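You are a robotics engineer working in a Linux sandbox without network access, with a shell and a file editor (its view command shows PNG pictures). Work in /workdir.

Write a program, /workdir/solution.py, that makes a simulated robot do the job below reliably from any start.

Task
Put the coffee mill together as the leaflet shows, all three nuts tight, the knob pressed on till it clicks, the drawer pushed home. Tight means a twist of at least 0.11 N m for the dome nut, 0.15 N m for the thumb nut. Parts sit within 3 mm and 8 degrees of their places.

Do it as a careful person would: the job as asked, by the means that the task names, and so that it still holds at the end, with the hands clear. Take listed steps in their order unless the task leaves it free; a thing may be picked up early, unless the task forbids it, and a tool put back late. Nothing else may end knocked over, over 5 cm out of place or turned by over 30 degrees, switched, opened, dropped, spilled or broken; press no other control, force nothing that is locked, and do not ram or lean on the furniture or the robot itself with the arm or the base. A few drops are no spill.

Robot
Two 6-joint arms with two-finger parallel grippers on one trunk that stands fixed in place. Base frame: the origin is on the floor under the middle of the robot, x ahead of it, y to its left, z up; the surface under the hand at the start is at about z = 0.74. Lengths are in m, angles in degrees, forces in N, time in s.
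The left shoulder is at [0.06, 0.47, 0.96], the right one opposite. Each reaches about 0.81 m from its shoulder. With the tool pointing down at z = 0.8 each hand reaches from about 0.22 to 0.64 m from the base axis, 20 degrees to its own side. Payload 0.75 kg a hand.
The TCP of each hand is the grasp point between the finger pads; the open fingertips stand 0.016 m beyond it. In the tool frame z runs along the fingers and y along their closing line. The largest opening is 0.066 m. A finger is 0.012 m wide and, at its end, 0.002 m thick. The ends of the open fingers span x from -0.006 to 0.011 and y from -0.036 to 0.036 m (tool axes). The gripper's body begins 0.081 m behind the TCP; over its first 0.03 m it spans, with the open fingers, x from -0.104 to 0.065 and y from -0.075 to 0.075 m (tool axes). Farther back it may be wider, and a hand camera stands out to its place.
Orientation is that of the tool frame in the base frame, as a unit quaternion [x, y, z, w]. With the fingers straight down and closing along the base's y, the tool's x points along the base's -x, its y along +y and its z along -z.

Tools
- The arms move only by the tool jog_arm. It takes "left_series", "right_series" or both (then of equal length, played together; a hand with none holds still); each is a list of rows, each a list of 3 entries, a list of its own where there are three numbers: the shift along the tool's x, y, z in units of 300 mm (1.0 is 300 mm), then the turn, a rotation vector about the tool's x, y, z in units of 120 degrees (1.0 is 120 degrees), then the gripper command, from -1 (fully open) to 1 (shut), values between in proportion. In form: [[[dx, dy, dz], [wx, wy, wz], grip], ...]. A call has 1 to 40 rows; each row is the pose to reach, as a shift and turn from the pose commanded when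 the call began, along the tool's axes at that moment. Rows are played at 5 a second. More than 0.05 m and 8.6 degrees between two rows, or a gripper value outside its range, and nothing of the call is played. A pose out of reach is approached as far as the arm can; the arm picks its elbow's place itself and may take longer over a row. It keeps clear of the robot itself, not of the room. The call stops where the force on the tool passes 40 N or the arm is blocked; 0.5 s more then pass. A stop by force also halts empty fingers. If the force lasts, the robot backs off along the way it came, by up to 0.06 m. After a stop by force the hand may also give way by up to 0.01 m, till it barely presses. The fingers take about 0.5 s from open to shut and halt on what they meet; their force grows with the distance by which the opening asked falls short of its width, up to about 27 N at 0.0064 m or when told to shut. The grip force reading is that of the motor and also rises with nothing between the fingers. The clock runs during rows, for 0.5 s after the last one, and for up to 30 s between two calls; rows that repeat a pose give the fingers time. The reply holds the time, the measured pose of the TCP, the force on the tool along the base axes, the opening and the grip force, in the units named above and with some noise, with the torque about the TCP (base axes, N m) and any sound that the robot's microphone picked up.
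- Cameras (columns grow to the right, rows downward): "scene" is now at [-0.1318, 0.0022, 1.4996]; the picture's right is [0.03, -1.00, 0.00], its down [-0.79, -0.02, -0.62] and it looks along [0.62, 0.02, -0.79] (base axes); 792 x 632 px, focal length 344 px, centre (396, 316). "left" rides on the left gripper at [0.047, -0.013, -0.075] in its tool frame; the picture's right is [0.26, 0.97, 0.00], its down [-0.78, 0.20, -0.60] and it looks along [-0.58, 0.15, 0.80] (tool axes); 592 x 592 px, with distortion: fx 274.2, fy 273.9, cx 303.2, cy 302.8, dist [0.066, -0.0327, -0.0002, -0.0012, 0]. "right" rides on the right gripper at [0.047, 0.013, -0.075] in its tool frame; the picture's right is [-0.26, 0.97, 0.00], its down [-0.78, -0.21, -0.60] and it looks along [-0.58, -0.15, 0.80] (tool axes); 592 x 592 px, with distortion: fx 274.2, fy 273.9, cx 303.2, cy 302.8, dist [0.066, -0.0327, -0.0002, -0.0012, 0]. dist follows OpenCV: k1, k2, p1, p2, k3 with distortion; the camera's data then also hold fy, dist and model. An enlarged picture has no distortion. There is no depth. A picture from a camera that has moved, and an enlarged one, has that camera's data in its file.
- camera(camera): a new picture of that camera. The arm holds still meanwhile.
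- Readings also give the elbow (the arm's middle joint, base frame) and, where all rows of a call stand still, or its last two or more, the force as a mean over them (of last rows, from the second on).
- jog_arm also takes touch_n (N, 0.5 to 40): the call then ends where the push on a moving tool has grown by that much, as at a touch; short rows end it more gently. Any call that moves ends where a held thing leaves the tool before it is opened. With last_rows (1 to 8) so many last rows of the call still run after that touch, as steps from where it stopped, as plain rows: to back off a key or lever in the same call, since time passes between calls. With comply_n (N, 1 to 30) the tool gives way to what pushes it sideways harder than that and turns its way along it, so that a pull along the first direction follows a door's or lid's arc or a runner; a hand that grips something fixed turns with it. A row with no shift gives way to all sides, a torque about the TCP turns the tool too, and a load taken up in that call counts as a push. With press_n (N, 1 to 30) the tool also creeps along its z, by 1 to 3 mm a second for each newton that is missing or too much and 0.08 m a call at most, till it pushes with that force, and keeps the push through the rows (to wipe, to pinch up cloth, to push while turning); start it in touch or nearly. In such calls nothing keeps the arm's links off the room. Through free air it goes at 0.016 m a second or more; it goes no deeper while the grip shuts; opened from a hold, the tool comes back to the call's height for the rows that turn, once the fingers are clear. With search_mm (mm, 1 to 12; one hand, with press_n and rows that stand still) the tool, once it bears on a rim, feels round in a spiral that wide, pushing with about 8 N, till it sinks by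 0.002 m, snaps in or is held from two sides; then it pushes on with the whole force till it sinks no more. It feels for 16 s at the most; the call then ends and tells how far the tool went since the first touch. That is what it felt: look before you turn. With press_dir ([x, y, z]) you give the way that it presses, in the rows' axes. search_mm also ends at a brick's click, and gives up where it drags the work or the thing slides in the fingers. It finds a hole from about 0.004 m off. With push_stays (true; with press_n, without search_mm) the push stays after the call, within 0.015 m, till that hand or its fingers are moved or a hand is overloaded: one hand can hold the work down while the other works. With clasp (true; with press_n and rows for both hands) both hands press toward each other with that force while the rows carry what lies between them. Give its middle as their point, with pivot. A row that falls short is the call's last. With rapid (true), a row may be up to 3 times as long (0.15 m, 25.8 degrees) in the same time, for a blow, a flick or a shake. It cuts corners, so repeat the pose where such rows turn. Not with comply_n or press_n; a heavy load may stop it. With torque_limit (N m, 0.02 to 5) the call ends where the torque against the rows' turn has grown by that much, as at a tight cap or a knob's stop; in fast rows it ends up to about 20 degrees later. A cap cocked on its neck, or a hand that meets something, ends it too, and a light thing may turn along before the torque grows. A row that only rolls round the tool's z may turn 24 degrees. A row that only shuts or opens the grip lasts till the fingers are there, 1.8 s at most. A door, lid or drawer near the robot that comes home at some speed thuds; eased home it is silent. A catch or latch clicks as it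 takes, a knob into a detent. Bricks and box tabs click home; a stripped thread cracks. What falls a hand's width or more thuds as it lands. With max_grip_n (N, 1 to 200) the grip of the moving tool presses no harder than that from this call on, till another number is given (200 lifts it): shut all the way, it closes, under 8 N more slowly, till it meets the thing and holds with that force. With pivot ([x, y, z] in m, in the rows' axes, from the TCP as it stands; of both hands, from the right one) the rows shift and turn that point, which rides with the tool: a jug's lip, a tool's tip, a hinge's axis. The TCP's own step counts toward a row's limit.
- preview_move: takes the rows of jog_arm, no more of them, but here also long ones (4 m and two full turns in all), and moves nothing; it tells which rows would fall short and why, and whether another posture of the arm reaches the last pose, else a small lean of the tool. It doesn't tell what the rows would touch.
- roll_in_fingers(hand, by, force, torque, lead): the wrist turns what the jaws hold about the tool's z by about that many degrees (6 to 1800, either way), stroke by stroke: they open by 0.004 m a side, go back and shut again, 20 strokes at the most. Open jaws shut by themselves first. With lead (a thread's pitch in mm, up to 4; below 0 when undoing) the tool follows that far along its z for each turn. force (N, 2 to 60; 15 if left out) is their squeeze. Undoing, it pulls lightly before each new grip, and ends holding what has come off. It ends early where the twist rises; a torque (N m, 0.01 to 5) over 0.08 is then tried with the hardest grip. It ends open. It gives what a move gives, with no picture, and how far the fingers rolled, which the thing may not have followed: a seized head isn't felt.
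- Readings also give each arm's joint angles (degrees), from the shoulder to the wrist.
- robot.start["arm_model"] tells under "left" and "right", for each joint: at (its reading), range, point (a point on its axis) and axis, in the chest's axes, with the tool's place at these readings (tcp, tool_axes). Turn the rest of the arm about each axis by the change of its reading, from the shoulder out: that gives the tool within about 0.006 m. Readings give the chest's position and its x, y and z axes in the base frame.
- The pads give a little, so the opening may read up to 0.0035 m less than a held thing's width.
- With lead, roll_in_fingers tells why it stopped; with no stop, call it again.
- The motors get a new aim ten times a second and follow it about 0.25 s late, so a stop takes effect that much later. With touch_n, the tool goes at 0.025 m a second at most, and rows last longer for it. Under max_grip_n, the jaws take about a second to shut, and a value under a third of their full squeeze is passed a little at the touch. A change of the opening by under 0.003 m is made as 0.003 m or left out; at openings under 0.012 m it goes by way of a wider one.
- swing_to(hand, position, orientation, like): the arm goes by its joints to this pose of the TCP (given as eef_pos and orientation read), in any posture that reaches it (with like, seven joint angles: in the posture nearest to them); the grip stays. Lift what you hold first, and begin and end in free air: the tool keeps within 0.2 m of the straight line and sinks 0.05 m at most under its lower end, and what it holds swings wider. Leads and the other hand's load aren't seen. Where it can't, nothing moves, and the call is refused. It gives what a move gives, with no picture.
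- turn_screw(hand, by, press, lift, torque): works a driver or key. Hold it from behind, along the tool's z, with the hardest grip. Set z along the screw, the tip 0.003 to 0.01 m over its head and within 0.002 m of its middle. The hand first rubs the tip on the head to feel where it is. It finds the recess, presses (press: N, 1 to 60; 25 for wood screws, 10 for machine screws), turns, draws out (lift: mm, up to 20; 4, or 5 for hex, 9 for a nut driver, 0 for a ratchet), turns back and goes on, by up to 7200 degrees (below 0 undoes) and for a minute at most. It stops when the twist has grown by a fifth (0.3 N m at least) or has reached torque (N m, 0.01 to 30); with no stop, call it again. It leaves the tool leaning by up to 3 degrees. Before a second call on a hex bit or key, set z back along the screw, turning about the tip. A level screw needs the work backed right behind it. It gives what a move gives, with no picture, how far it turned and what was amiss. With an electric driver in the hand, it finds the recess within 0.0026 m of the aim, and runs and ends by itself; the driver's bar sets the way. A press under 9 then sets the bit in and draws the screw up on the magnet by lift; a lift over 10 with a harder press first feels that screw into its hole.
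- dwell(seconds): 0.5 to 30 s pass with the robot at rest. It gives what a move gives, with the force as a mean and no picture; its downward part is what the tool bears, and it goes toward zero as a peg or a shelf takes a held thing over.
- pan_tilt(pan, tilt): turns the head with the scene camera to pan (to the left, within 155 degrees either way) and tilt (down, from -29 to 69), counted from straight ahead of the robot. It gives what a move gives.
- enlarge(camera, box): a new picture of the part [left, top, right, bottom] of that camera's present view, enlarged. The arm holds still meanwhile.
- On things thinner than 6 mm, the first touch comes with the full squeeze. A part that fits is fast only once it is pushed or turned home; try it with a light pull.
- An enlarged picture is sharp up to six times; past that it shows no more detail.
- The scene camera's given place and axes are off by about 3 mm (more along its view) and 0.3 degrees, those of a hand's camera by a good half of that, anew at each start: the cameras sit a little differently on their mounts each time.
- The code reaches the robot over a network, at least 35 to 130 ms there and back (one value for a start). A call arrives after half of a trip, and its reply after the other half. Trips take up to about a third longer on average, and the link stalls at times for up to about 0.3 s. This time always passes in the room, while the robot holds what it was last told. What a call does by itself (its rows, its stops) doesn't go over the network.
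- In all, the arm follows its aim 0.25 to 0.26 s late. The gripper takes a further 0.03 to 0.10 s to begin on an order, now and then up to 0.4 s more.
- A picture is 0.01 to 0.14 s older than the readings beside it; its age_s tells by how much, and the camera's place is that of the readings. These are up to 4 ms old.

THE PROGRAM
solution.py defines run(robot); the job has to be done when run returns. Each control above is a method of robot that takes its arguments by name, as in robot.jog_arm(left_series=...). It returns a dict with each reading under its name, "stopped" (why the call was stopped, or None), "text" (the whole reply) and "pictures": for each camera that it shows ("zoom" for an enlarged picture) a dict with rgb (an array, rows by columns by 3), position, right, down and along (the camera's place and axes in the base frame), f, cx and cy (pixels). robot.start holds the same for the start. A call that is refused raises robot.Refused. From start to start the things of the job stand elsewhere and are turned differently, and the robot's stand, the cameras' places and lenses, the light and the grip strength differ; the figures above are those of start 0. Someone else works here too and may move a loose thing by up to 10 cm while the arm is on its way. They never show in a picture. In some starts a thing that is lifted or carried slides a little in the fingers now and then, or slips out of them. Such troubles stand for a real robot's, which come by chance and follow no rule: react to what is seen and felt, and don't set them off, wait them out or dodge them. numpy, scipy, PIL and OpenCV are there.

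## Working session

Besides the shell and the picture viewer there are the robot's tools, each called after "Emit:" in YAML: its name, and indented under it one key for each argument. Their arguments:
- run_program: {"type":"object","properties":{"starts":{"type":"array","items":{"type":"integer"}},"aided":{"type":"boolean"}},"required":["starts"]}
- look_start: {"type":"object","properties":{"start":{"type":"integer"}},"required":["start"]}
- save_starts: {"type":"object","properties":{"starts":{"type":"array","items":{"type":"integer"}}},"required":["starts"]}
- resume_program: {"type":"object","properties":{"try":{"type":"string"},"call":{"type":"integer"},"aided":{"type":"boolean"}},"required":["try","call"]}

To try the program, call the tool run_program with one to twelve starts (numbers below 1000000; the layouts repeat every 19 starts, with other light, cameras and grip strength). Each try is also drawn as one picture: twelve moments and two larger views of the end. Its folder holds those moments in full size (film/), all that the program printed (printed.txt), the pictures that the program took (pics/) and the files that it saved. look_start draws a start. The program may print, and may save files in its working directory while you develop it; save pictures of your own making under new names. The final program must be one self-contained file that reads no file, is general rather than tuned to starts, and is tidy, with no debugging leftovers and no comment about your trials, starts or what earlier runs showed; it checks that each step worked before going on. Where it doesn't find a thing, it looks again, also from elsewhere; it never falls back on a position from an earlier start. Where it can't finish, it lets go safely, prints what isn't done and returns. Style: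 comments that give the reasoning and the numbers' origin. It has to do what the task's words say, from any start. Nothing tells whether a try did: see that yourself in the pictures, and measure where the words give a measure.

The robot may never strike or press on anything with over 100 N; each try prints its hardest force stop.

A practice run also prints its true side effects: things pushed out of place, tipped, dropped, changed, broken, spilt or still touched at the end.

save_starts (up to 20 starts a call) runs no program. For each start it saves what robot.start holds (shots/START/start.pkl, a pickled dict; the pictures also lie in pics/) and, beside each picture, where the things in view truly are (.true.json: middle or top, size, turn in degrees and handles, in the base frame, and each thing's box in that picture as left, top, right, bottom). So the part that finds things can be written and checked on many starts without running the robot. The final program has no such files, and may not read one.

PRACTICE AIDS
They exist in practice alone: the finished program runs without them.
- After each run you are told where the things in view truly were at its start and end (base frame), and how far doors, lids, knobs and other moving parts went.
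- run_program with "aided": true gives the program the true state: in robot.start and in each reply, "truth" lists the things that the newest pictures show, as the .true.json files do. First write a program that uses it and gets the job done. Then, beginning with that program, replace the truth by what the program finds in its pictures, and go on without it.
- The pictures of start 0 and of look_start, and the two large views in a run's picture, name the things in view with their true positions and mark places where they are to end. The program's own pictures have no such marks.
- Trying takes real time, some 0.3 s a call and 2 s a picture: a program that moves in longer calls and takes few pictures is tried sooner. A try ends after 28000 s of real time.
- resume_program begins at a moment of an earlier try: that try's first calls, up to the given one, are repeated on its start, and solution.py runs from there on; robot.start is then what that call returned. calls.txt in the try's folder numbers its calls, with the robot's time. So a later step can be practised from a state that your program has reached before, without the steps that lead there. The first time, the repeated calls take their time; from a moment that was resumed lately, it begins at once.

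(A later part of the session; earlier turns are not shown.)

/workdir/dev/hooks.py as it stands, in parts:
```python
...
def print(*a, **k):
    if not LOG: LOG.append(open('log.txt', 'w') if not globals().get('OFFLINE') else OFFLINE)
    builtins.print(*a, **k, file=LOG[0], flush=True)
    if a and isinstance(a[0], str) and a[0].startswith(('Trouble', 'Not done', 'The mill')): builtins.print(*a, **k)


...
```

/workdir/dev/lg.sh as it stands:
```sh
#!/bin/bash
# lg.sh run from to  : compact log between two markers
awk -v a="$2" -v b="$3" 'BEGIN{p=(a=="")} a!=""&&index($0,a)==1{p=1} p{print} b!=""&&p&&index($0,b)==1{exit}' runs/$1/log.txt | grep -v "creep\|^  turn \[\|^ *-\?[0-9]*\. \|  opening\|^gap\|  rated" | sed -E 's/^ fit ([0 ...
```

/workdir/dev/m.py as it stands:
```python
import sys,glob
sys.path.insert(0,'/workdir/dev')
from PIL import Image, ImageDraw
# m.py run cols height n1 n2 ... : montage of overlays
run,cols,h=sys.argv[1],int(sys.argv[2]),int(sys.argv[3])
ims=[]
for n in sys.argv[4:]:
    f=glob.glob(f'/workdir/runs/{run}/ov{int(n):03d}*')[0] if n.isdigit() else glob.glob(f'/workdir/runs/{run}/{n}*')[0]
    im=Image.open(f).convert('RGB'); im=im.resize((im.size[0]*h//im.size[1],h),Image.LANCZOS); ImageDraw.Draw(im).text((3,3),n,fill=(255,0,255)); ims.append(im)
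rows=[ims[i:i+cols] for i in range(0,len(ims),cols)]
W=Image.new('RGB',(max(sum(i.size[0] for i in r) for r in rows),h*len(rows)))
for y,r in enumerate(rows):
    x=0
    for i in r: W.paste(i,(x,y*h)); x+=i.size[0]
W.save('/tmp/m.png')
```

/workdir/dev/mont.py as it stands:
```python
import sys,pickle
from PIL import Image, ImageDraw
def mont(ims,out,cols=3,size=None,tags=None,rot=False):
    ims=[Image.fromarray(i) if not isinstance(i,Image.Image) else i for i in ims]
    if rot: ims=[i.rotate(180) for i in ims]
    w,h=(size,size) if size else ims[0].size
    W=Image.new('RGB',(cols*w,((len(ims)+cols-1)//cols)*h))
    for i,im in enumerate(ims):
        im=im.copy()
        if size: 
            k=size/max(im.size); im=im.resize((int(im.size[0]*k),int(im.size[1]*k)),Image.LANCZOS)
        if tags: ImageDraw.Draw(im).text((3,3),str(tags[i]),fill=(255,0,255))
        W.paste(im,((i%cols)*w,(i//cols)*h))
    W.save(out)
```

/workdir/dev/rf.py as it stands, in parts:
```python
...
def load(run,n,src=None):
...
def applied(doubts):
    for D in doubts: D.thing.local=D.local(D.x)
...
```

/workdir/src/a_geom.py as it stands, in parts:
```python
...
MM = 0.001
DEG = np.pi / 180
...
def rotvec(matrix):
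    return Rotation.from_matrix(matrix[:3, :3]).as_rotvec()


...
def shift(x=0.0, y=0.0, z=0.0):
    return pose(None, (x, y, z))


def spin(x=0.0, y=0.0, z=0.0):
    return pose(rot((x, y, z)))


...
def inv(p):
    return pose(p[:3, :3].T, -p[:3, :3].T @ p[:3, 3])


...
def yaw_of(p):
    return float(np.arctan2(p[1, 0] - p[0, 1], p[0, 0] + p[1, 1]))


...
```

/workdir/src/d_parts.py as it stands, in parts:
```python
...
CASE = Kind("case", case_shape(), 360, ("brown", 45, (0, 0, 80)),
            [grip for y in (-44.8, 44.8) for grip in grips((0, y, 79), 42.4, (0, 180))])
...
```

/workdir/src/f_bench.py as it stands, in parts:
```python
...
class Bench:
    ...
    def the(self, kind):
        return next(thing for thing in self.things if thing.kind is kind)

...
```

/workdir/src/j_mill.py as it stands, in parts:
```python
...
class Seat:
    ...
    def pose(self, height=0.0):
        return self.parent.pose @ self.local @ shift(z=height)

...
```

```bash
cd /workdir; sed -n 262,300p runs/040_start18/log.txt | cut -c1-230 | sed -E 's/ +/ /g'; grep -m1 "joint 6" runs/040_start18/log.txt | cut -c1-600; python3 -c "
import pickle;s=pickle.load(open('shots/1/start.pkl','rb'));print(s['arm_model']['left']['range'])"; python3 dev/m.py 040_start18 1 560 42 43
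```

```text
 creep [-0.5 1.1 1. ] [0.2 0.1 0.1] lead [ 1.5 -0.7 3.8] f [ 4.3 -5.4 4. ]
pick thumb nut left miss [-0.6 -0.9 1.1] [ 0.2 -0.1 0. ]
gap 0.0194 0.0209
 fit 41 call 252 t 305.8: thumb nut [-0.3 0.1 0.4] [-0.1 -0.3 -0. ] | thumb:0.79(229)
 fit 42 call 255 t 312.9: case [-0.4 -1.3 -2.2] [-0.4 0.2 -0.3]; cone burr [ 0. -0. -0.] [0.7 0.4 0. ]; thumb nut [-0.2 0.1 0.4] [ 0.1 0.2 -0. ] | case:0.89(133)/0.92(59) hopper:0.93(400)/0.65(212) ring:0.60(20)/0.00(0) thumb:0.69
 creep [ 1.6 -2.3 -32. ] [-1.2 -0.1 0. ] lead [ 2.3 -0.7 7.2] f [-12.1 8.3 -1.4]
 creep [ -0.7 0.4 -21.2] [-0.1 -0. 0.1] lead [ 1.4 -0.2 4.1] f [ 4.9 -3.7 5.2]
 creep [ -0. -0. -18.7] [-0.2 -0.1 0.1] lead [ 1.7 -0.3 4.6] f [ 5.6 -4.4 5.4]
 creep [ -0.7 -0.4 -17.8] [-0.1 -0. 0.1] lead [ 1. -0.7 3.5] f [ 5.1 -3.7 6. ]
 creep [ -0.9 -0.4 -15.2] [-0.1 -0. 0.2] lead [-0.4 -1.8 4.1] f [ 4.2 -2.8 5.1]
 creep [ -0.5 -0.4 -13.3] [-0.1 -0. 0. ] lead [-0.5 -2. 4. ] f [ 5.3 -3.9 6.2]
 creep [ 1.2 0.1 -7.7] [ 0.2 -0.2 -0. ] lead [ 0.8 -1.9 7.5] f [ 7.4 -5.9 4. ]
 creep [ 1.1 -0. -6.6] [ 0.2 -0.2 0. ] lead [ 1.2 -2. 6.6] f [ 7.8 -5.6 4.6]
 creep [-0.4 0.4 -6.3] [ 0.2 0.2 -0.1] lead [ 0.5 -1.6 5. ] f [ 6.5 -4.3 4.7]
 creep [-1. 0.7 -5.5] [ 0.3 0.3 -0.1] lead [-0.2 -1.2 3.8] f [ 4.9 -3. 5.3]
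 creep [ 1.5 -1.2 -0.3] [-0.2 -0.3 -0.2] lead [ 1.7 -2.5 6.9] f [-18. 13.1 -1.5]
 creep [ 1.7 -1.2 -0.3] [-0.2 -0.3 -0.2] lead [ 2.7 -2.9 6.3] f [-13.6 9.8 3.4]
 creep [ 1.1 -0.8 -0.3] [-0.2 -0.3 -0. ] lead [ 3. -2.9 5.7] f [-20.2 14.8 1.4]
 creep [ 0. 0.3 -0.1] [0.1 0. 0.3] lead [ 2.7 -2.2 5.4] f [-10. 7.2 4.1]
gate [ 0. 0.3 -1.1]
 creep [ 0. 0.2 -5.1] [ 0.1 0. -0. ] lead [ 2.7 -2.2 5.4] f [-10. 7.2 4.1]
 creep [-0.8 0.9 -5. ] [0.2 0.3 0.1] lead [ 2.1 -1.6 3.5] f [-4.6 3.4 4.7]
 creep [-1.3 1.4 -5. ] [0.4 0.4 0. ] lead [ 1.5 -1. 1.5] f [ 2.6 -2. 9.5]
left 5.0 [ 2.6 -2. 9.5]
 fit 43 call 272 t 326.6: case [0.1 0.4 0.9] [0.3 0. 0.1]; cone burr [-0. 0. 0.] [0.2 0.1 0. ]; thumb nut [ 0. -0. -0.] [-0.1 -0.1 0. ] | case:0.99(84)/0.93(28) hopper:0.84(360)/0.82(121) ring:0.50(26)/0.00(0) thumb:0.77(100)/0.89
height thumb nut [-0.8 3.1 9.7] 0.8 0
 fit 44 call 276 t 330.5: case [-0.5 -0.9 0.2] [-0.6 0.2 -0.4]; cone burr [0. 0. 0.] [-0.5 0.1 0. ]; thumb nut [-0.1 0. 0.1] [ 0.1 0.1 -0. ] | case:0.87(116)/0.68(59) hopper:0.92(400)/0.88(216) ring:0.67(21)/0.00(0) thumb:0.77(10
 creep [ -0.1 -0.6 -32.4] [-0.9 -0.2 -0.1] lead [ 3.1 -2.1 11.8] f [-17.6 12.9 -3.2]
 creep [ -1.4 2.4 -24.3] [0.2 0.4 0.2] lead [1.7 0.2 5.6] f [ 6.1 -6. 4.7]
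 creep [ 0.5 0. -16.1] [-0. 0.2 0.3] lead [2.4 0.1 7.4] f [ 8.1 -6.2 4.6]
 creep [ -0.2 -0.9 -15.7] [-0.1 0.1 0.3] lead [ 2. -0.8 5.8] f [ 2.1 -1.3 3.4]
 creep [ -0.5 -0.5 -14.7] [-0. 0.1 -0. ] lead [ 0.6 -2.1 4.8] f [ 5.3 -2.9 5.6]
 creep [ -0.3 0.5 -13. ] [-0.1 0.1 -0.1] lead [ 0.4 -1.5 4.6] f [ 6.1 -3.1 5.2]
 creep [ -0.8 0.4 -12. ] [-0. 0.3 -0.1] lead [ 0.4 -0.8 3.6] f [ 5.4 -3.9 5.3]
 creep [-0. 0.1 -9. ] [ 0. 0.2 -0.2] lead [ 0.8 -0.9 4.6] f [ 6.6 -4.3 6.1]
 creep [-0. -0.1 -8.1] [-0. 0.3 -0.1] lead [ 0.9 -1.1 3.5] f [ 6.3 -4.4 4.9]
 creep [ 1.7 -1. -2.3] [-0.3 -0.3 0.4] lead [ 2.3 -1.8 7.3] f [-13.9 8.9 -0.5]
 creep [ 2.4 -0.4 -1.1] [-0.2 -0.7 0.3] lead [ 3.6 -1.7 7.8] f [-15. 10.2 0.1]
 creep [-0.3 0.5 -0.2] [ 0.3 -0.1 0.1] lead [ 2.2 -1.2 8.2] f [ 1.5 -1. 3.1]
   [379 jog_arm] None left hand out of reach, approached as far as the arm can: row 4 (row 4: joint 6 at its end (1 is at the shoulder); short by 0.001 m and 17.0 degrees)
[[-175.0, 175.0], [-104.0, 70.0], [0.0, 0.0], [2.0, 178.0], [-175.0, 175.0], [-105.0, 126.0], [-175.0, 175.0]]
```

View /tmp/m.png

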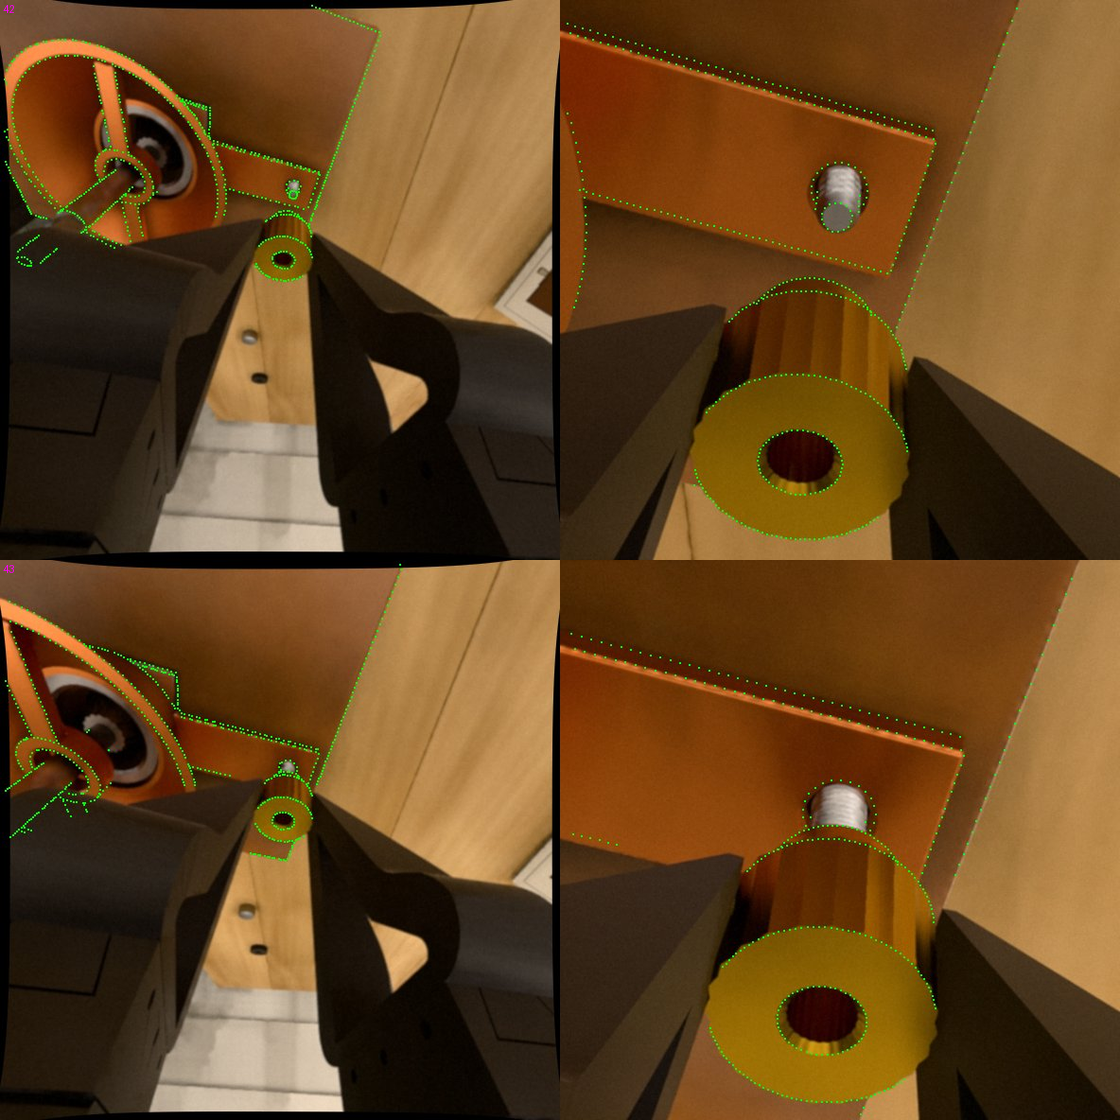

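```bash
cd /workdir; sed -n 716,886p runs/040_start18/log.txt | cut -c1-250 | sed -E 's/ +/ /g' | awk 'NR>12 && NR<75'; bash dev/lg.sh 040_start18 "plan bush" "" 200
```

```text
 creep [ 2.2 -0.5 1.7] [ 0.1 -0.6 -0.4] lead [ 5. -1.1 1.5] f [-7.2 2.5 5.7]
pick bush left miss [2.1 0. 1.7] [ 0.3 0.5 -0.4]
gap 0.0206 0.022
 fit 86 call 761 t 1033.4: bush [-0.7 0.1 -0.6] [ 0.3 -0.4 -0. ] | bush:0.89(235)
 fit 87 call 764 t 1037.5: case [-1.2 -3. 0.5] [ 0.1 0.2 -0.1]; cone burr [ 0. -0. 0.] [0.2 0.9 0. ]; bush [0.1 0. 0. ] [-0.4 0.4 -0. ] | case:0.95(196)/1.00(11) bush:0.83(106)/0.92(235) thumb:0.80(88)/0.00(0) hopper:0.93(391)/0.87(394) ring:0.00(0)
 creep [ -0.5 -0.9 -30.4] [-0.5 0.2 -0. ] lead [1.2 0.8 2.1] f [ 4.9 -3.6 6.8]
 creep [ -0.8 -0.8 -17.9] [-0.4 -0.1 0.1] lead [0.4 0.1 2.2] f [ 3.2 -4.3 5.8]
 creep [ -0.4 -1.4 -14.4] [-0.5 -0.2 0.2] lead [-0.3 -1.6 3.7] f [ 4.5 -4. 6. ]
 creep [ -0.1 -0.3 -10.8] [-0.3 -0.3 0. ] lead [-0.3 -1.1 5.3] f [ 6. -5.8 6. ]
 creep [ 0.2 -0.5 -9.1] [-0.3 -0.3 0.1] lead [-0. -1.4 5. ] f [ 5.8 -5.5 5.1]
 creep [-0.3 -0.1 -8. ] [-0. -0.1 0.1] lead [-0.4 -1.3 4.1] f [ 5. -4.6 6.5]
 creep [-0.2 0. -6.4] [-0. -0.2 0.1] lead [-0.4 -1.3 3.7] f [ 4.5 -3.2 6.8]
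 creep [-0.4 0.3 -4.6] [ 0. -0.1 0.1] lead [-0.7 -1. 3.5] f [ 5.4 -3.9 5.3]
 creep [-0.1 0.3 -3. ] [ 0.2 -0. 0.1] lead [-0.6 -0.9 3.1] f [ 3.8 -2.5 6.2]
 creep [ 0.4 -0.2 -0.4] [-0. -0.2 0.1] lead [-0.2 -1.2 3.7] f [ 5. -5.3 5.7]
gate [ 0.4 -0.2 -1.4]
 creep [ 0.5 -1.2 -66.2] [-0. -0.2 -0. ] lead [-0.2 -1.2 3.7] f [ 5. -5.3 5.7]
 creep [ -0. -0.7 -63. ] [0.1 0. 0. ] lead [-0.6 -1. 3. ] f [ 4. -2.9 6.3]
 creep [ 0.1 -0.6 -59.5] [ 0.1 0. -0.1] lead [-0.4 -1. 2.5] f [ 3.1 -3.3 5.9]
 creep [ -0. -0.7 -55.7] [ 0.1 0. -0. ] lead [-0.6 -1.2 2.3] f [ 4.1 -2.4 5.2]
 creep [ 0.1 -0.7 -51.7] [0.1 0. 0. ] lead [-0.5 -1.2 2.3] f [ 4.3 -3.1 5.9]
 creep [ -0.2 -1. -47.6] [-0. 0.1 0. ] lead [-0.8 -1.6 2.4] f [ 3.5 -2.9 6.1]
 creep [ -0.1 -0.3 -44. ] [-0.1 0.1 -0. ] lead [-0.7 -1. 2. ] f [ 3.8 -2.9 6. ]
 creep [ -0. -0.1 -40.2] [-0.1 0.1 -0. ] lead [-0.5 -0.7 1.8] f [ 4. -2.8 6.1]
 creep [ 0.1 -0.6 -35.5] [ 0. 0.3 -0.4] lead [-0. -1. 2.5] f [ 3.7 -2.7 5.6]
 creep [ 0.2 -0.6 -32.1] [ 0.1 0.4 -0.3] lead [ 0.3 -1.1 1.9] f [ 3.8 -3. 6.2]
 creep [ 0.2 -0.5 -27.6] [ 0. 0.3 -0.3] lead [ 0.4 -0.9 2.5] f [ 4.2 -4. 5.9]
 creep [ -0.1 -0.3 -23.5] [ 0. 0.3 -0.3] lead [ 0.3 -0.7 2.6] f [ 3.6 -3.8 4.9]
 creep [ -0.1 -0.6 -19.7] [ 0. 0.3 -0.3] lead [ 0.3 -1. 2.4] f [ 4. -3.3 6.4]
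 creep [ -0.3 -0.2 -15.9] [ 0.1 0.3 -0.3] lead [ 0.2 -0.6 2.2] f [ 4.9 -3.5 5.3]
 creep [ -0.2 -0.4 -12. ] [ 0.1 0.3 -0.2] lead [ 0.3 -0.9 2.1] f [ 3.4 -2.3 5.5]
 creep [ -0.2 -0.3 -10.7] [ 0.3 0.4 -0.4] lead [ 0.3 -0.9 -0.6] f [ 2.4 -3.1 9.7]
 creep [ -0.4 -0.3 -10.6] [ 0.2 0.6 -0.2] lead [ 0.1 -1. -4.5] f [-2.5 1.6 11.6]
left 10.6 [-2.5 1.6 11.6]
 fit 88 call 791 t 1059.6: case [0.5 1.2 0.2] [-0.1 0.1 0.1]; cone burr [-0. 0. 0.1] [-2.5 0. 0. ]; bush [ 0.4 -0.1 -0.7] [ 0.4 -0.1 0. ] | case:0.98(188)/0.00(0) bush:0.94(85)/0.96(191) thumb:0.79(145)/0.00(0) hopper:0.92(396)/0.76(71) ring:0.00(
height bush [ 0.2 1.9 10.2] 0.5 0
 [792 jog_arm] stopped in row 6 (left hand): it sank and bears again, or is held from two sides; the commanded pose is now the measured one the left tool went since the first touch: [0.0012, -0.0012, -0.0061] | stopped in row 6 (left hand): it sank
 fit 89 call 796 t 1071.2: case [-0.2 -0.1 -0.1] [-0.1 0.1 -0. ]; cone burr [0. 0. 0.1] [-0. -0.6 0. ]; bush [ 1.1 0.1 -5.9] [ 1.1 -0.1 -0. ] | case:0.98(185)/0.00(0) bush:0.95(86)/1.00(181) thumb:0.82(141)/0.00(0) hopper:0.92(396)/0.72(65) ring:0.00
height bush [-0.5 2.1 9.9] 1.3 0
 fit 90 call 800 t 1076.7: case [-0.5 -1.2 0. ] [ 0.2 -0. -0.1]; cone burr [ 0. -0. -0.] [2.3 0.6 0. ]; bush [-0.2 0.1 0.3] [-0.1 -0. -0. ] | case:0.94(195)/1.00(9) bush:0.92(107)/0.83(219) thumb:0.77(93)/0.00(0) hopper:0.93(398)/0.87(379) ring:0.00(
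 creep [ -1.3 -0.5 -29. ] [ 0.3 -1.3 -0.1] lead [ 1.5 -2.2 10.8] f [-10.4 9.8 -4.6]
 creep [ -2.3 1.2 -20.8] [ 0.3 -0.6 0. ] lead [-0.7 -1. 8.1] f [ 8.7 -7.3 5.5]
 creep [ -0.6 0.3 -16.1] [-0.1 -0.6 0.1] lead [-0.1 -1.3 10.8] f [10. -8.2 5.2]
 creep [ -0.8 0.1 -14.9] [-0.2 -0.5 0.1] lead [-0.6 -1.4 10.1] f [ 2.2 -1.5 0.3]
 creep [ 0.2 0.8 -14.9] [-0.3 -0.5 0.1] lead [ 0. -0.7 7.9] f [ 8.3 -7.5 5.8]
 creep [ 0.4 0.7 -12.7] [-0.3 -0.5 0.1] lead [1.2 0.4 8.1] f [ 8.3 -8.4 5.3]
 creep [ 0.3 -0. -10.7] [-0.3 -0.5 0.1] lead [1.6 0.4 8.1] f [ 7.5 -7.3 4.3]
 creep [-1.2 -1.1 -8.1] [-0.4 -0. -0.4] lead [ 0.1 -1. 8.8] f [ 8.8 -8.2 5.1]
 creep [-1.3 -0.7 -6. ] [-0.4 -0. -0.4] lead [-0.7 -1.2 8.9] f [ 8.5 -6.6 5. ]
 creep [-0.4 -0.7 -3.9] [-0.4 -0. -0.2] lead [-0.4 -1.5 9. ] f [ 9. -7.9 5. ]
 creep [-0.2 -0.5 -3.2] [-0.3 -0.1 -0.1] lead [-0.3 -1.7 7.8] f [ 5.5 -4.5 3.5]
 creep [-0.1 0.1 0.2] [-0.2 -0. 0.2] lead [-0.3 -1.3 9.2] f [ 9. -7.7 4.6]
gate [-0.1 0.1 -0.8]
 creep [ 0.4 -0.5 -64.7] [-0.2 -0. 0. ] lead [-0.2 -1.2 6.3] f [-1.2 2.3 1.8]
 creep [ -0.1 0. -63.8] [0.1 0.1 0. ] lead [-0.5 -0.8 3.2] f [ 5.2 -3.9 5.7]
 creep [ 0.2 -0.2 -61.2] [0.2 0. 0.1] lead [-0.2 -1. 1.8] f [ 3.9 -3.3 7.8]
 creep [ -0.2 -0.1 -56.8] [0.1 0.2 0.1] lead [-0.5 -1. 2.2] f [ 3.7 -4.3 6. ]
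 creep [ -0.9 0.9 -55.9] [0.3 0.3 0.1] lead [-1.2 -0.1 -0.9] f [ 8.2 -6.3 12. ]
left 55.9 [ 8.2 -6.3 12. ]
 fit 91 call 819 t 1092.5: case [ 0.4 0.7 -0.2] [-0. -0. 0.1]; cone burr [-0. 0. 0.] [-0.4 -0.6 0. ]; bush [-0. 0. -0.] [-0.4 -0. -0. ] | case:0.98(206)/1.00(23) bush:0.88(107)/0.82(219) thumb:0.79(125)/0.00(0) hopper:0.94(400)/0.69(321) ring:0.00(0
height bush [-1.1 1.9 55.1] 0.7 0
 [820 jog_arm] None the left tool went since the first touch: [-0.0001, 0.0002, 0.0001]
plan bush left 0.07 tilt 0 0
F84 c749 t1022 
F85 c752 t1025 
pick bush left miss [2.1 0. 1.7] [ 0.3 0.5 -0.4]
F86 c761 t1033 
F87 c764 t1037 case:0.95(196)/1.00(11) thumb:0.80(88)/0.00(0) thumb:0.00(0)/0.00(0) 
gate [ 0.4 -0.2 -1.4]
left 10.6 [-2.5 1.6 11.6]
F88 c791 t1059 case:0.98(188)/0.00(0) thumb:0.79(145)/0.00(0) thumb:0.00(0)/0.00(0) 
height bush [ 0.2 1.9 10.2] 0.5 0
 [792 jog_arm] stopped in row 6 (left hand): it sank and bears again, or is held from two sides; the commanded pose is now the measured one the left tool went since the first touch: [0.0012, -0.0012, 
F89 c796 t1071 case:0.98(185)/0.00(0) thumb:0.82(141)/0.00(0) thumb:0.00(0)/0.00(0) 
height bush [-0.5 2.1 9.9] 1.3 0
F90 c800 t1076 case:0.94(195)/1.00(9) thumb:0.77(93)/0.00(0) thumb:0.00(0)/0.00(0) 
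gate [-0.1 0.1 -0.8]
left 55.9 [ 8.2 -6.3 12. ]
F91 c819 t1092 case:0.98(206)/1.00(23) thumb:0.79(125)/0.00(0) thumb:0.00(0)/0.00(0) 
height bush [-1.1 1.9 55.1] 0.7 0
 [820 jog_arm] None the left tool went since the first touch: [-0.0001, 0.0002, 0.0001]
F92 c823 t1115 case:0.98(183)/0.00(0) thumb:0.83(144)/0.00(0) thumb:0.00(0)/0.00(0) 
height bush [ 0.8 2.3 10.8] 1.3 0
F93 c827 t1119 case:0.95(196)/1.00(13) thumb:0.81(94)/0.00(0) thumb:0.00(0)/0.00(0) 
gate [ 0.5 -0. -1.5]
left 11.8 [ 8.6 -7.3 16.9]
F94 c851 t1138 case:0.95(184)/0.00(0) thumb:0.84(135)/0.00(0) thumb:0.00(0)/0.00(0) 
height bush [ 0.5 2.3 13. ] 2.8 0
F95 c855 t1142 case:0.94(195)/1.00(20) thumb:0.79(97)/0.00(0) thumb:0.00(0)/0.00(0) 
gate [ 0.6 -0.1 1.7]
left 13.5 [ 7.2 -5.7 13.7]
F96 c879 t1161 case:0.96(180)/0.00(0) thumb:0.85(129)/0.00(0) thumb:0.00(0)/0.00(0) 
height bush [ 0.3 2.4 13.4] 0.4 0
 [880 jog_arm] None the left tool went since the first touch: [-0.0016, 0.0003, -0.0006]
F97 c883 t1180 case:0.99(181)/0.00(0) thumb:0.82(137)/0.00(0) thumb:0.00(0)/0.00(0) 
height bush [ 1.8 2.4 13.1] 0.7 0
F98 c887 t1185 case:0.94(195)/1.00(34) thumb:0.88(102)/0.00(0) thumb:0.91(23)/0.65(84) 
gate [-0.1 -0.1 0.1]
left 13.9 [ 1.8 -0.1 9.6]
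F99 c915 t1208 case:0.99(181)/0.00(0) thumb:0.82(130)/0.00(0) thumb:0.00(0)/0.00(0) 
height bush [ 0.7 2. 14. ] 0.1 0
Trouble: the bush does not go into its place.
Trouble: there is no free spot for the bush.
Trouble: there is no free spot for the bush.
Trouble: there is no free spot for the bush.
Trouble: there is no free spot for the bush.
Trouble: there is no free spot for the bush.
Not done: the bush put in, the spring put in, the collar put in, the crank put in, the dome nut tight, the knob pressed on, the drawer pushed home.
```

```bash
cd /workdir; python3 dev/m.py 040_start18 2 520 87 88 89 90 94 99
```

```text
(no output)
```

View /tmp/m.png

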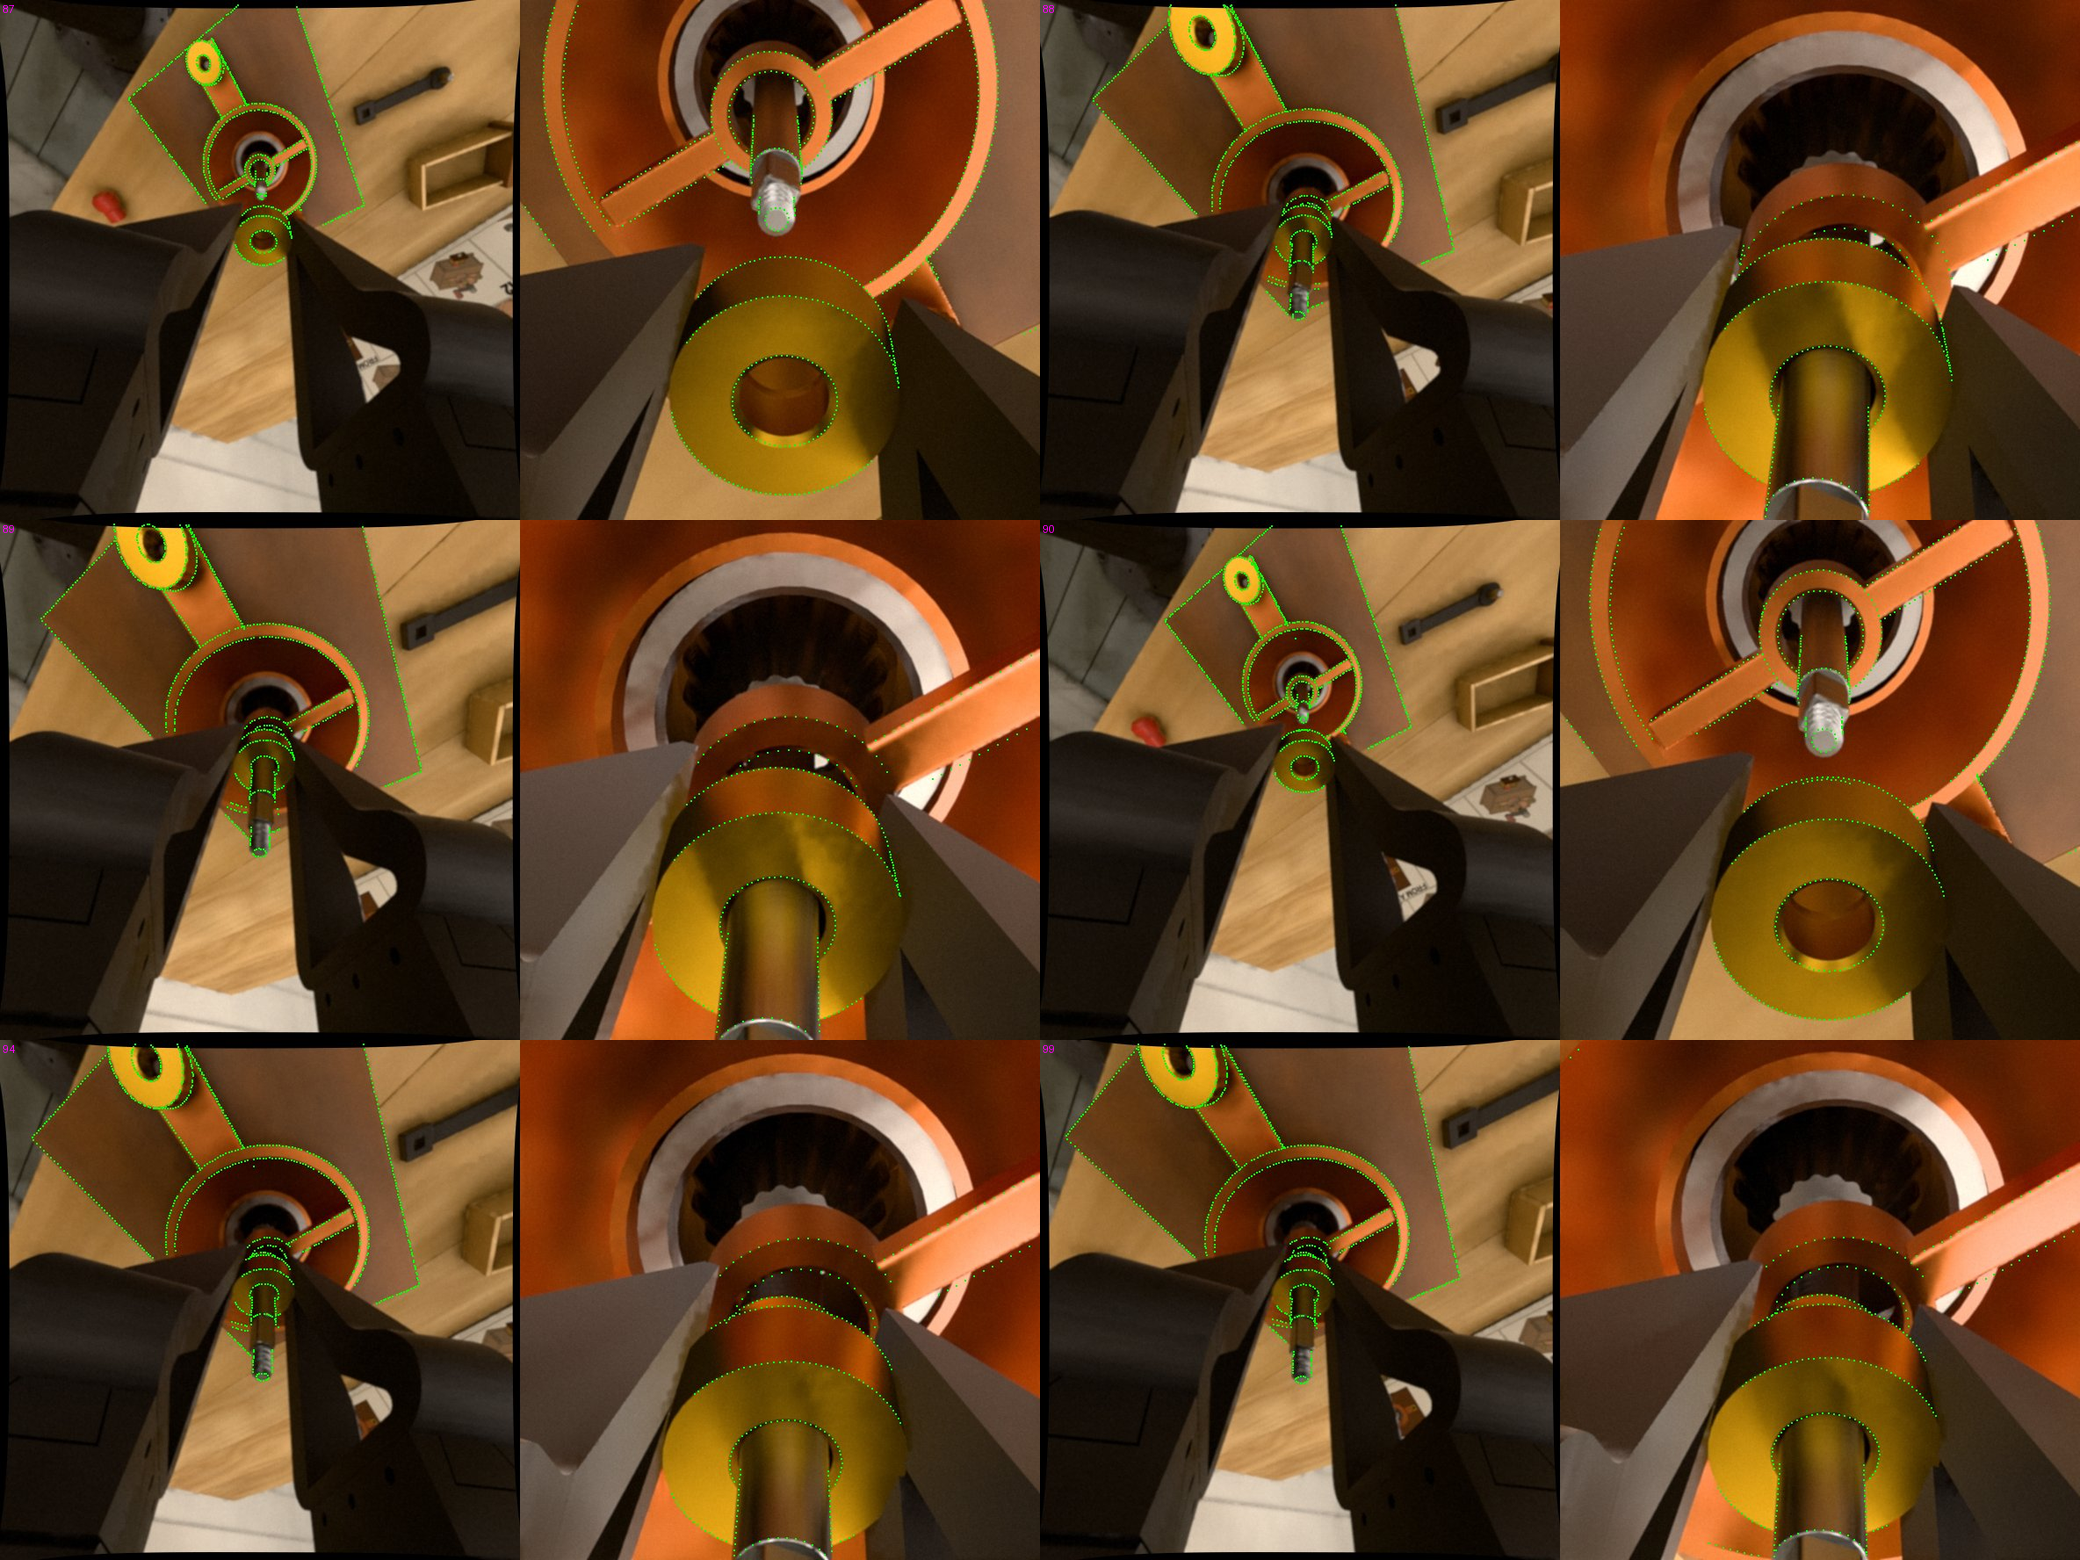

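```bash
cd /workdir; cat > /tmp/c2.py <<'EOF'
import sys; sys.path.insert(0,'/workdir/dev')
from rf import *
from builtins import print
for n,seat in [(42,(-70,0,84)),(43,(-70,0,84)),(44,(-70,0,84)),(45,(-70,0,84)),(47,(-70,0,84)),(87,(0,0,109)),(88,(0,0,109)),(93,(0,0,109)),(94,(0,0,109)),(96,(0,0,109))]:
    b,pics,doubts,d=load('040_start18',n)
    held=[t for t in b.things if t.parent in b.arms][0]; case=b.the(CASE)
    f=lambda:((inv(case.pose@shift(*np.array(seat)*MM))@held.pose)[:3,3]/MM).round(1)
    a=f(); applied(doubts); print(n,a,f(),'case tilt',(rotvec(case.pose@spin(z=-yaw_of(case.pose)))/DEG).round(2),'tool x in case',(case.pose[:3,:3].T@held.parent.pose[:3,0]).round(2), 'case',case.pose[:3,3]/MM)
EOF
python /tmp/c2.py; grep calib runs/040_start*/log.txt | awk -F: '{l[$1]=$0} END{for(k in l) print l[k]}'; grep calib runs/040_start18/log.txt
```

```text
42 [ 2.2 -0.2 40.1] [ 2.1 -1.5 42. ] case tilt [-0.5  0.1 -0. ] tool x in case [ 0.  -1.  -0.2] case [425.8 118.  738.5]
43 [-0.8  2.5 10.5] [-0.8  3.1  9.7] case tilt [-0.3  0.1  0. ] tool x in case [-0.  -1.  -0.2] case [426.  118.8 739.4]
44 [ 1.3  2.6 40.9] [ 1.1  1.6 40.6] case tilt [-0.9  0.3  0. ] tool x in case [ 0.  -1.  -0.2] case [425.2 116.9 739.6]
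45 [-0.4  1.9  9.2] [0.1 3.3 9.7] case tilt [-0.3  0.2 -0. ] tool x in case [-0.  -1.  -0.2] case [426.1 118.8 739.3]
47 [0.6 3.3 8.7] [1.2 3.3 9.4] case tilt [-0.3  0.2 -0. ] tool x in case [-0.  -1.  -0.2] case [425.9 118.5 739.3]
87 [-1.   0.7 95.8] [-1.  -2.7 95.2] case tilt [ 0.3 -0.7 -0. ] tool x in case [ 0.7 -0.7  0. ] case [430.  118.5 739. ]
88 [-0.5  0.7  9.7] [ 0.2  1.9 10.2] case tilt [ 0.2 -0.6  0. ] tool x in case [ 0.7 -0.7 -0. ] case [430.3 119.5 739.1]
93 [ 0.9  2.2 93.9] [ 0.7  1.  93.2] case tilt [ 0.3 -0.5  0. ] tool x in case [ 0.7 -0.7  0. ] case [429.7 118.2 739.2]
94 [-0.2  1.1 10.8] [ 0.5  2.3 13. ] case tilt [ 0.2 -0.5  0. ] tool x in case [ 0.7 -0.7 -0. ] case [430.5 119.2 739. ]
96 [-0.4  1.4 12.4] [ 0.3  2.4 13.4] case tilt [ 0.1 -0.5 -0. ] tool x in case [ 0.7 -0.7 -0.1] case [430.5 119.2 738.8]
runs/040_start18/log.txt:calib [ 1.1 -0.1 -0.1 -2.5 -1.4 -0.5  0.4  0.3 -0.1 -2.2 -0.6  3.1] [0.8 0.7] [ 0.1  0.2  0.2 -0.3  0.8  0.1]
runs/040_start17/log.txt:calib [-0.5 -0.2  0.2 -0.6 -1.8  0.2 -1.  -0.1 -0.4  3.5 -2.1  1.9] [6.1 7.1] [ 0.2  1.1  0.9 -0.2  0.1 -0.2]
runs/040_start1/log.txt:calib [-0.3 -0.1  0.   0.2 -1.1  0.5  0.6 -0.2  0.1 -0.8 -2.  -2.7] [ 7.3 -0.7] [ 1.3 -0.4  0.2  0.3 -1.7 -0.5]
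runs/040_start10/log.txt:calib [-1.4 -0.2 -0.2  3.   0.3  0.3 -0.4 -0.4  0.2  1.7 -0.4 -0.7] [1.4 2. ] [ 0.2 -0.5 -0.1 -0.3 -1.2 -0.4]
calib [ 0.2 -0.1 -0.1 -1.1 -1.5 -2.6  0.   0.  -0.   0.   0.   0. ] [3.  3.6] [ 0.1  0.1 -0.  -0.1  0.2  0. ]
calib [ 0.5 -0.2 -0.1 -2.1 -0.9 -0.9  0.   0.   0.  -0.  -0.  -0. ] [1.5 6.4] [-0.2 -0.2 -0.4 -0.1 -0.8 -0.6]
calib [ 0.6 -0.1 -0.1 -2.5 -1.4 -0.4 -0.   0.   0.  -0.  -0.  -0. ] [4.3 4.9] [-0.2 -1.1  1.2 -0.4  0.1  0.3]
calib [ 0.9 -0.  -0.1 -2.5 -1.4 -0.2  0.1  0.3  0.1 -1.6 -1.2  2.1] [2.1 1.9] [-0.1 -0.2  0.1  0.5  0.   0.2]
calib [ 1.2 -0.1 -0.1 -2.5 -1.4 -0.4  0.4  0.3 -0.1 -2.2 -0.5  3. ] [0.5 0.3] [ 0.5  0.3 -0.2  0.8 -0.6 -0.2]
calib [ 1.1 -0.1 -0.1 -2.5 -1.4 -0.5  0.4  0.3 -0.1 -2.2 -0.6  3.1] [0.8 0.7] [ 0.1  0.2  0.2 -0.3  0.8  0.1]
```

```bash
cd /workdir; bash dev/lg.sh 040_start17 "" "" 170 | grep -v "^F\|^hand\|^turn\|calib" | cut -c1-170 | tail -70; grep "rated" runs/040_start17/log.txt | grep -i "spring\|block" | head -20; ls runs/040_start17 | grep "^ov" | tail -3
```

```text
plan ring burr left 0.2 tilt 10 10
pick ring burr left miss [-0.6 -0.9 -0.7] [ 0.2 -0.1 0.1]
gate [0.5 0.8 0.7]
left 2.4 [-7.1 7.9 9.3]
height ring burr [ 0.2 -0.5 1.5] 0.6 0
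 TRUE ring burr [ 0. 0. 72.] yaw 90 tilt 0 | mine [-0.3 -0.4 73. ] 179 
height ring burr [-0.3 -0.4 1. ] 0.2 -1
=== s04 at call 192 t 261.2 cpu 46
plan hopper right 1.29 tilt 20 20
pick hopper right miss [0.9 0.1 0.6] [0.1 0.1 0.2]
gate [ 0.1 0.5 -0.3]
left 2.0 [ 2.4 5. 13.4]
height hopper [ 0.7 -0.8 1.1] 0.2 0
 TRUE hopper [ 0. 0. 80.] yaw 180 tilt 0 | mine [ 0.1 -0.3 81.5] 0 
height hopper [ 0.1 -0.3 1.5] 0.2 0
=== s05 at call 242 t 318.8 cpu 56
plan thumb nut right 0.51 tilt 20 20
pick thumb nut right miss [-0.1 0.7 0.1] [-0.2 -0.1 -0. ]
gate [ 0.4 -0. -1.7]
left 1.7 [ 1.6 3.6 13.2]
height thumb nut [-0. -0.1 7.1] 0.2 0
 TRUE thumb nut [-70.2 -0.1 90. ] yaw 174 tilt 0 | mine [-69.9 0. 91. ] -135 
height thumb nut [0.1 0. 7. ] 0.4 0
 TRUE thumb nut [-70.2 -0.1 90. ] yaw 174 tilt 0 | mine [-69.9 0.1 91.3] -135 
height thumb nut [0.1 0.1 7.3] 0.0 0
height thumb nut [0.1 0.1 7.3] 0.0 0
 TRUE thumb nut [-69.5 0.4 88. ] yaw 151 tilt 0 | mine [-70. 0.2 89.1] -135 
height thumb nut [-0. 0.2 5.1] 0.0 0
 TRUE thumb nut [-70.3 -0.2 86. ] yaw 67 tilt 0 | mine [-70.1 0.1 86.7] -135 
height thumb nut [-0.1 0.1 2.7] 0.0 0
 [323 jog_arm] stopped in row 36 (right hand): the torque grew by the amount asked; the commanded pose is now the measured one stopped in row 36 (right hand): the torque 
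 TRUE thumb nut [-70.3 -0.2 84. ] yaw 156 tilt 0 | mine [-70.4 -0.1 85. ] -135 
height thumb nut [-0.4 -0.1 1. ] 0.0 0
 [332 jog_arm] stopped in row 12 (right hand): the torque grew by the amount asked; the commanded pose is now the measured one stopped in row 12 (right hand): the torque 
 [336 jog_arm] stopped in row 12 (right hand): the torque grew by the amount asked; the commanded pose is now the measured one stopped in row 12 (right hand): the torque 
 TRUE thumb nut [-69.7 0.2 84. ] yaw 152 tilt 0 | mine [-70.4 -0.1 85. ] -135 
height thumb nut [-0.4 -0.1 1. ] 0.0 0
=== s06 at call 343 t 537.4 cpu 74
plan thumb nut left 0.0 tilt 0 0
pick thumb nut left miss [-2.2 -0.3 -0.1] [ 0. -0.3 -0.3]
gate [ 0.1 0.6 -0.5]
left 3.5 [ 1.6 -4.2 12. ]
height thumb nut [ 0.4 -0.3 7.4] 0.3 0
 TRUE thumb nut [70.3 -1. 90. ] yaw -127 tilt 0 | mine [70.3 -0. 91.6] -150 
height thumb nut [ 0.3 -0. 7.6] 0.4 0
 TRUE thumb nut [70.3 -1. 90. ] yaw -127 tilt 0 | mine [70.2 -0.1 91.5] -150 
height thumb nut [ 0.2 -0.1 7.5] 0.0 0
height thumb nut [ 0.2 -0.1 7.5] 0.0 0
 TRUE thumb nut [70.3 0.2 88. ] yaw -174 tilt 0 | mine [70. -0. 89.3] -150 
height thumb nut [ 0. -0. 5.3] 0.0 0
 TRUE thumb nut [69.5 -0.4 86. ] yaw 72 tilt 0 | mine [70. 0.2 87.5] -150 
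height thumb nut [-0. 0.2 3.5] 0.0 0
 TRUE thumb nut [70.2 0.1 84. ] yaw -139 tilt 0 | mine [70. 0.2 86.1] -150 
height thumb nut [-0. 0.2 2.1] 0.0 0
 TRUE thumb nut [69.4 0.6 84. ] yaw -151 tilt 0 | mine [69.9 -0.1 85.8] -150 
height thumb nut [-0.1 -0.1 1.8] 0.0 0
=== s07 at call 433 t 741.3 cpu 92
plan bush left 0.38 tilt 10 10
pick bush left miss [ 1.8 -0.4 -0.1] [ 0. 0.5 -0.2]
gate [ 0.5 -0.2 -1.2]
left 1.3 [-0.1 -1.3 9.1]
height bush [-0.4 -0.7 1.8] 0.8 0
 TRUE bush [ -0.7 -0.7 109. ] yaw -132 tilt 0 | mine [ -0.1 -0.4 109.9] 165 
height bush [-0.1 -0.4 0.9] 0.4 0
=== s08 at call 482 t 789.5 cpu 99
plan spring left 0.37 tilt 0 0
Trouble: there is no room for the fingers round the spring.
Trouble: no hand can take the spring to its place.
Trouble: no hand can take the spring to its place.
Not done: the spring put in, the collar put in, the crank put in, the dome nut tight, the knob pressed on, the drawer pushed home.
  rated parts block 0.7 [430.4 400.6] 0 99
  rated spring 0.46 [449.9 479.9] 0 0
  rated spring 0.38 [ 881.  -229.7] 90 -110
  rated spring 0.38 [ 881.  -229.7] 90 -110
ov069_case+cone+bush.jpg
ov070_spring.jpg
ov071_spring.jpg
```

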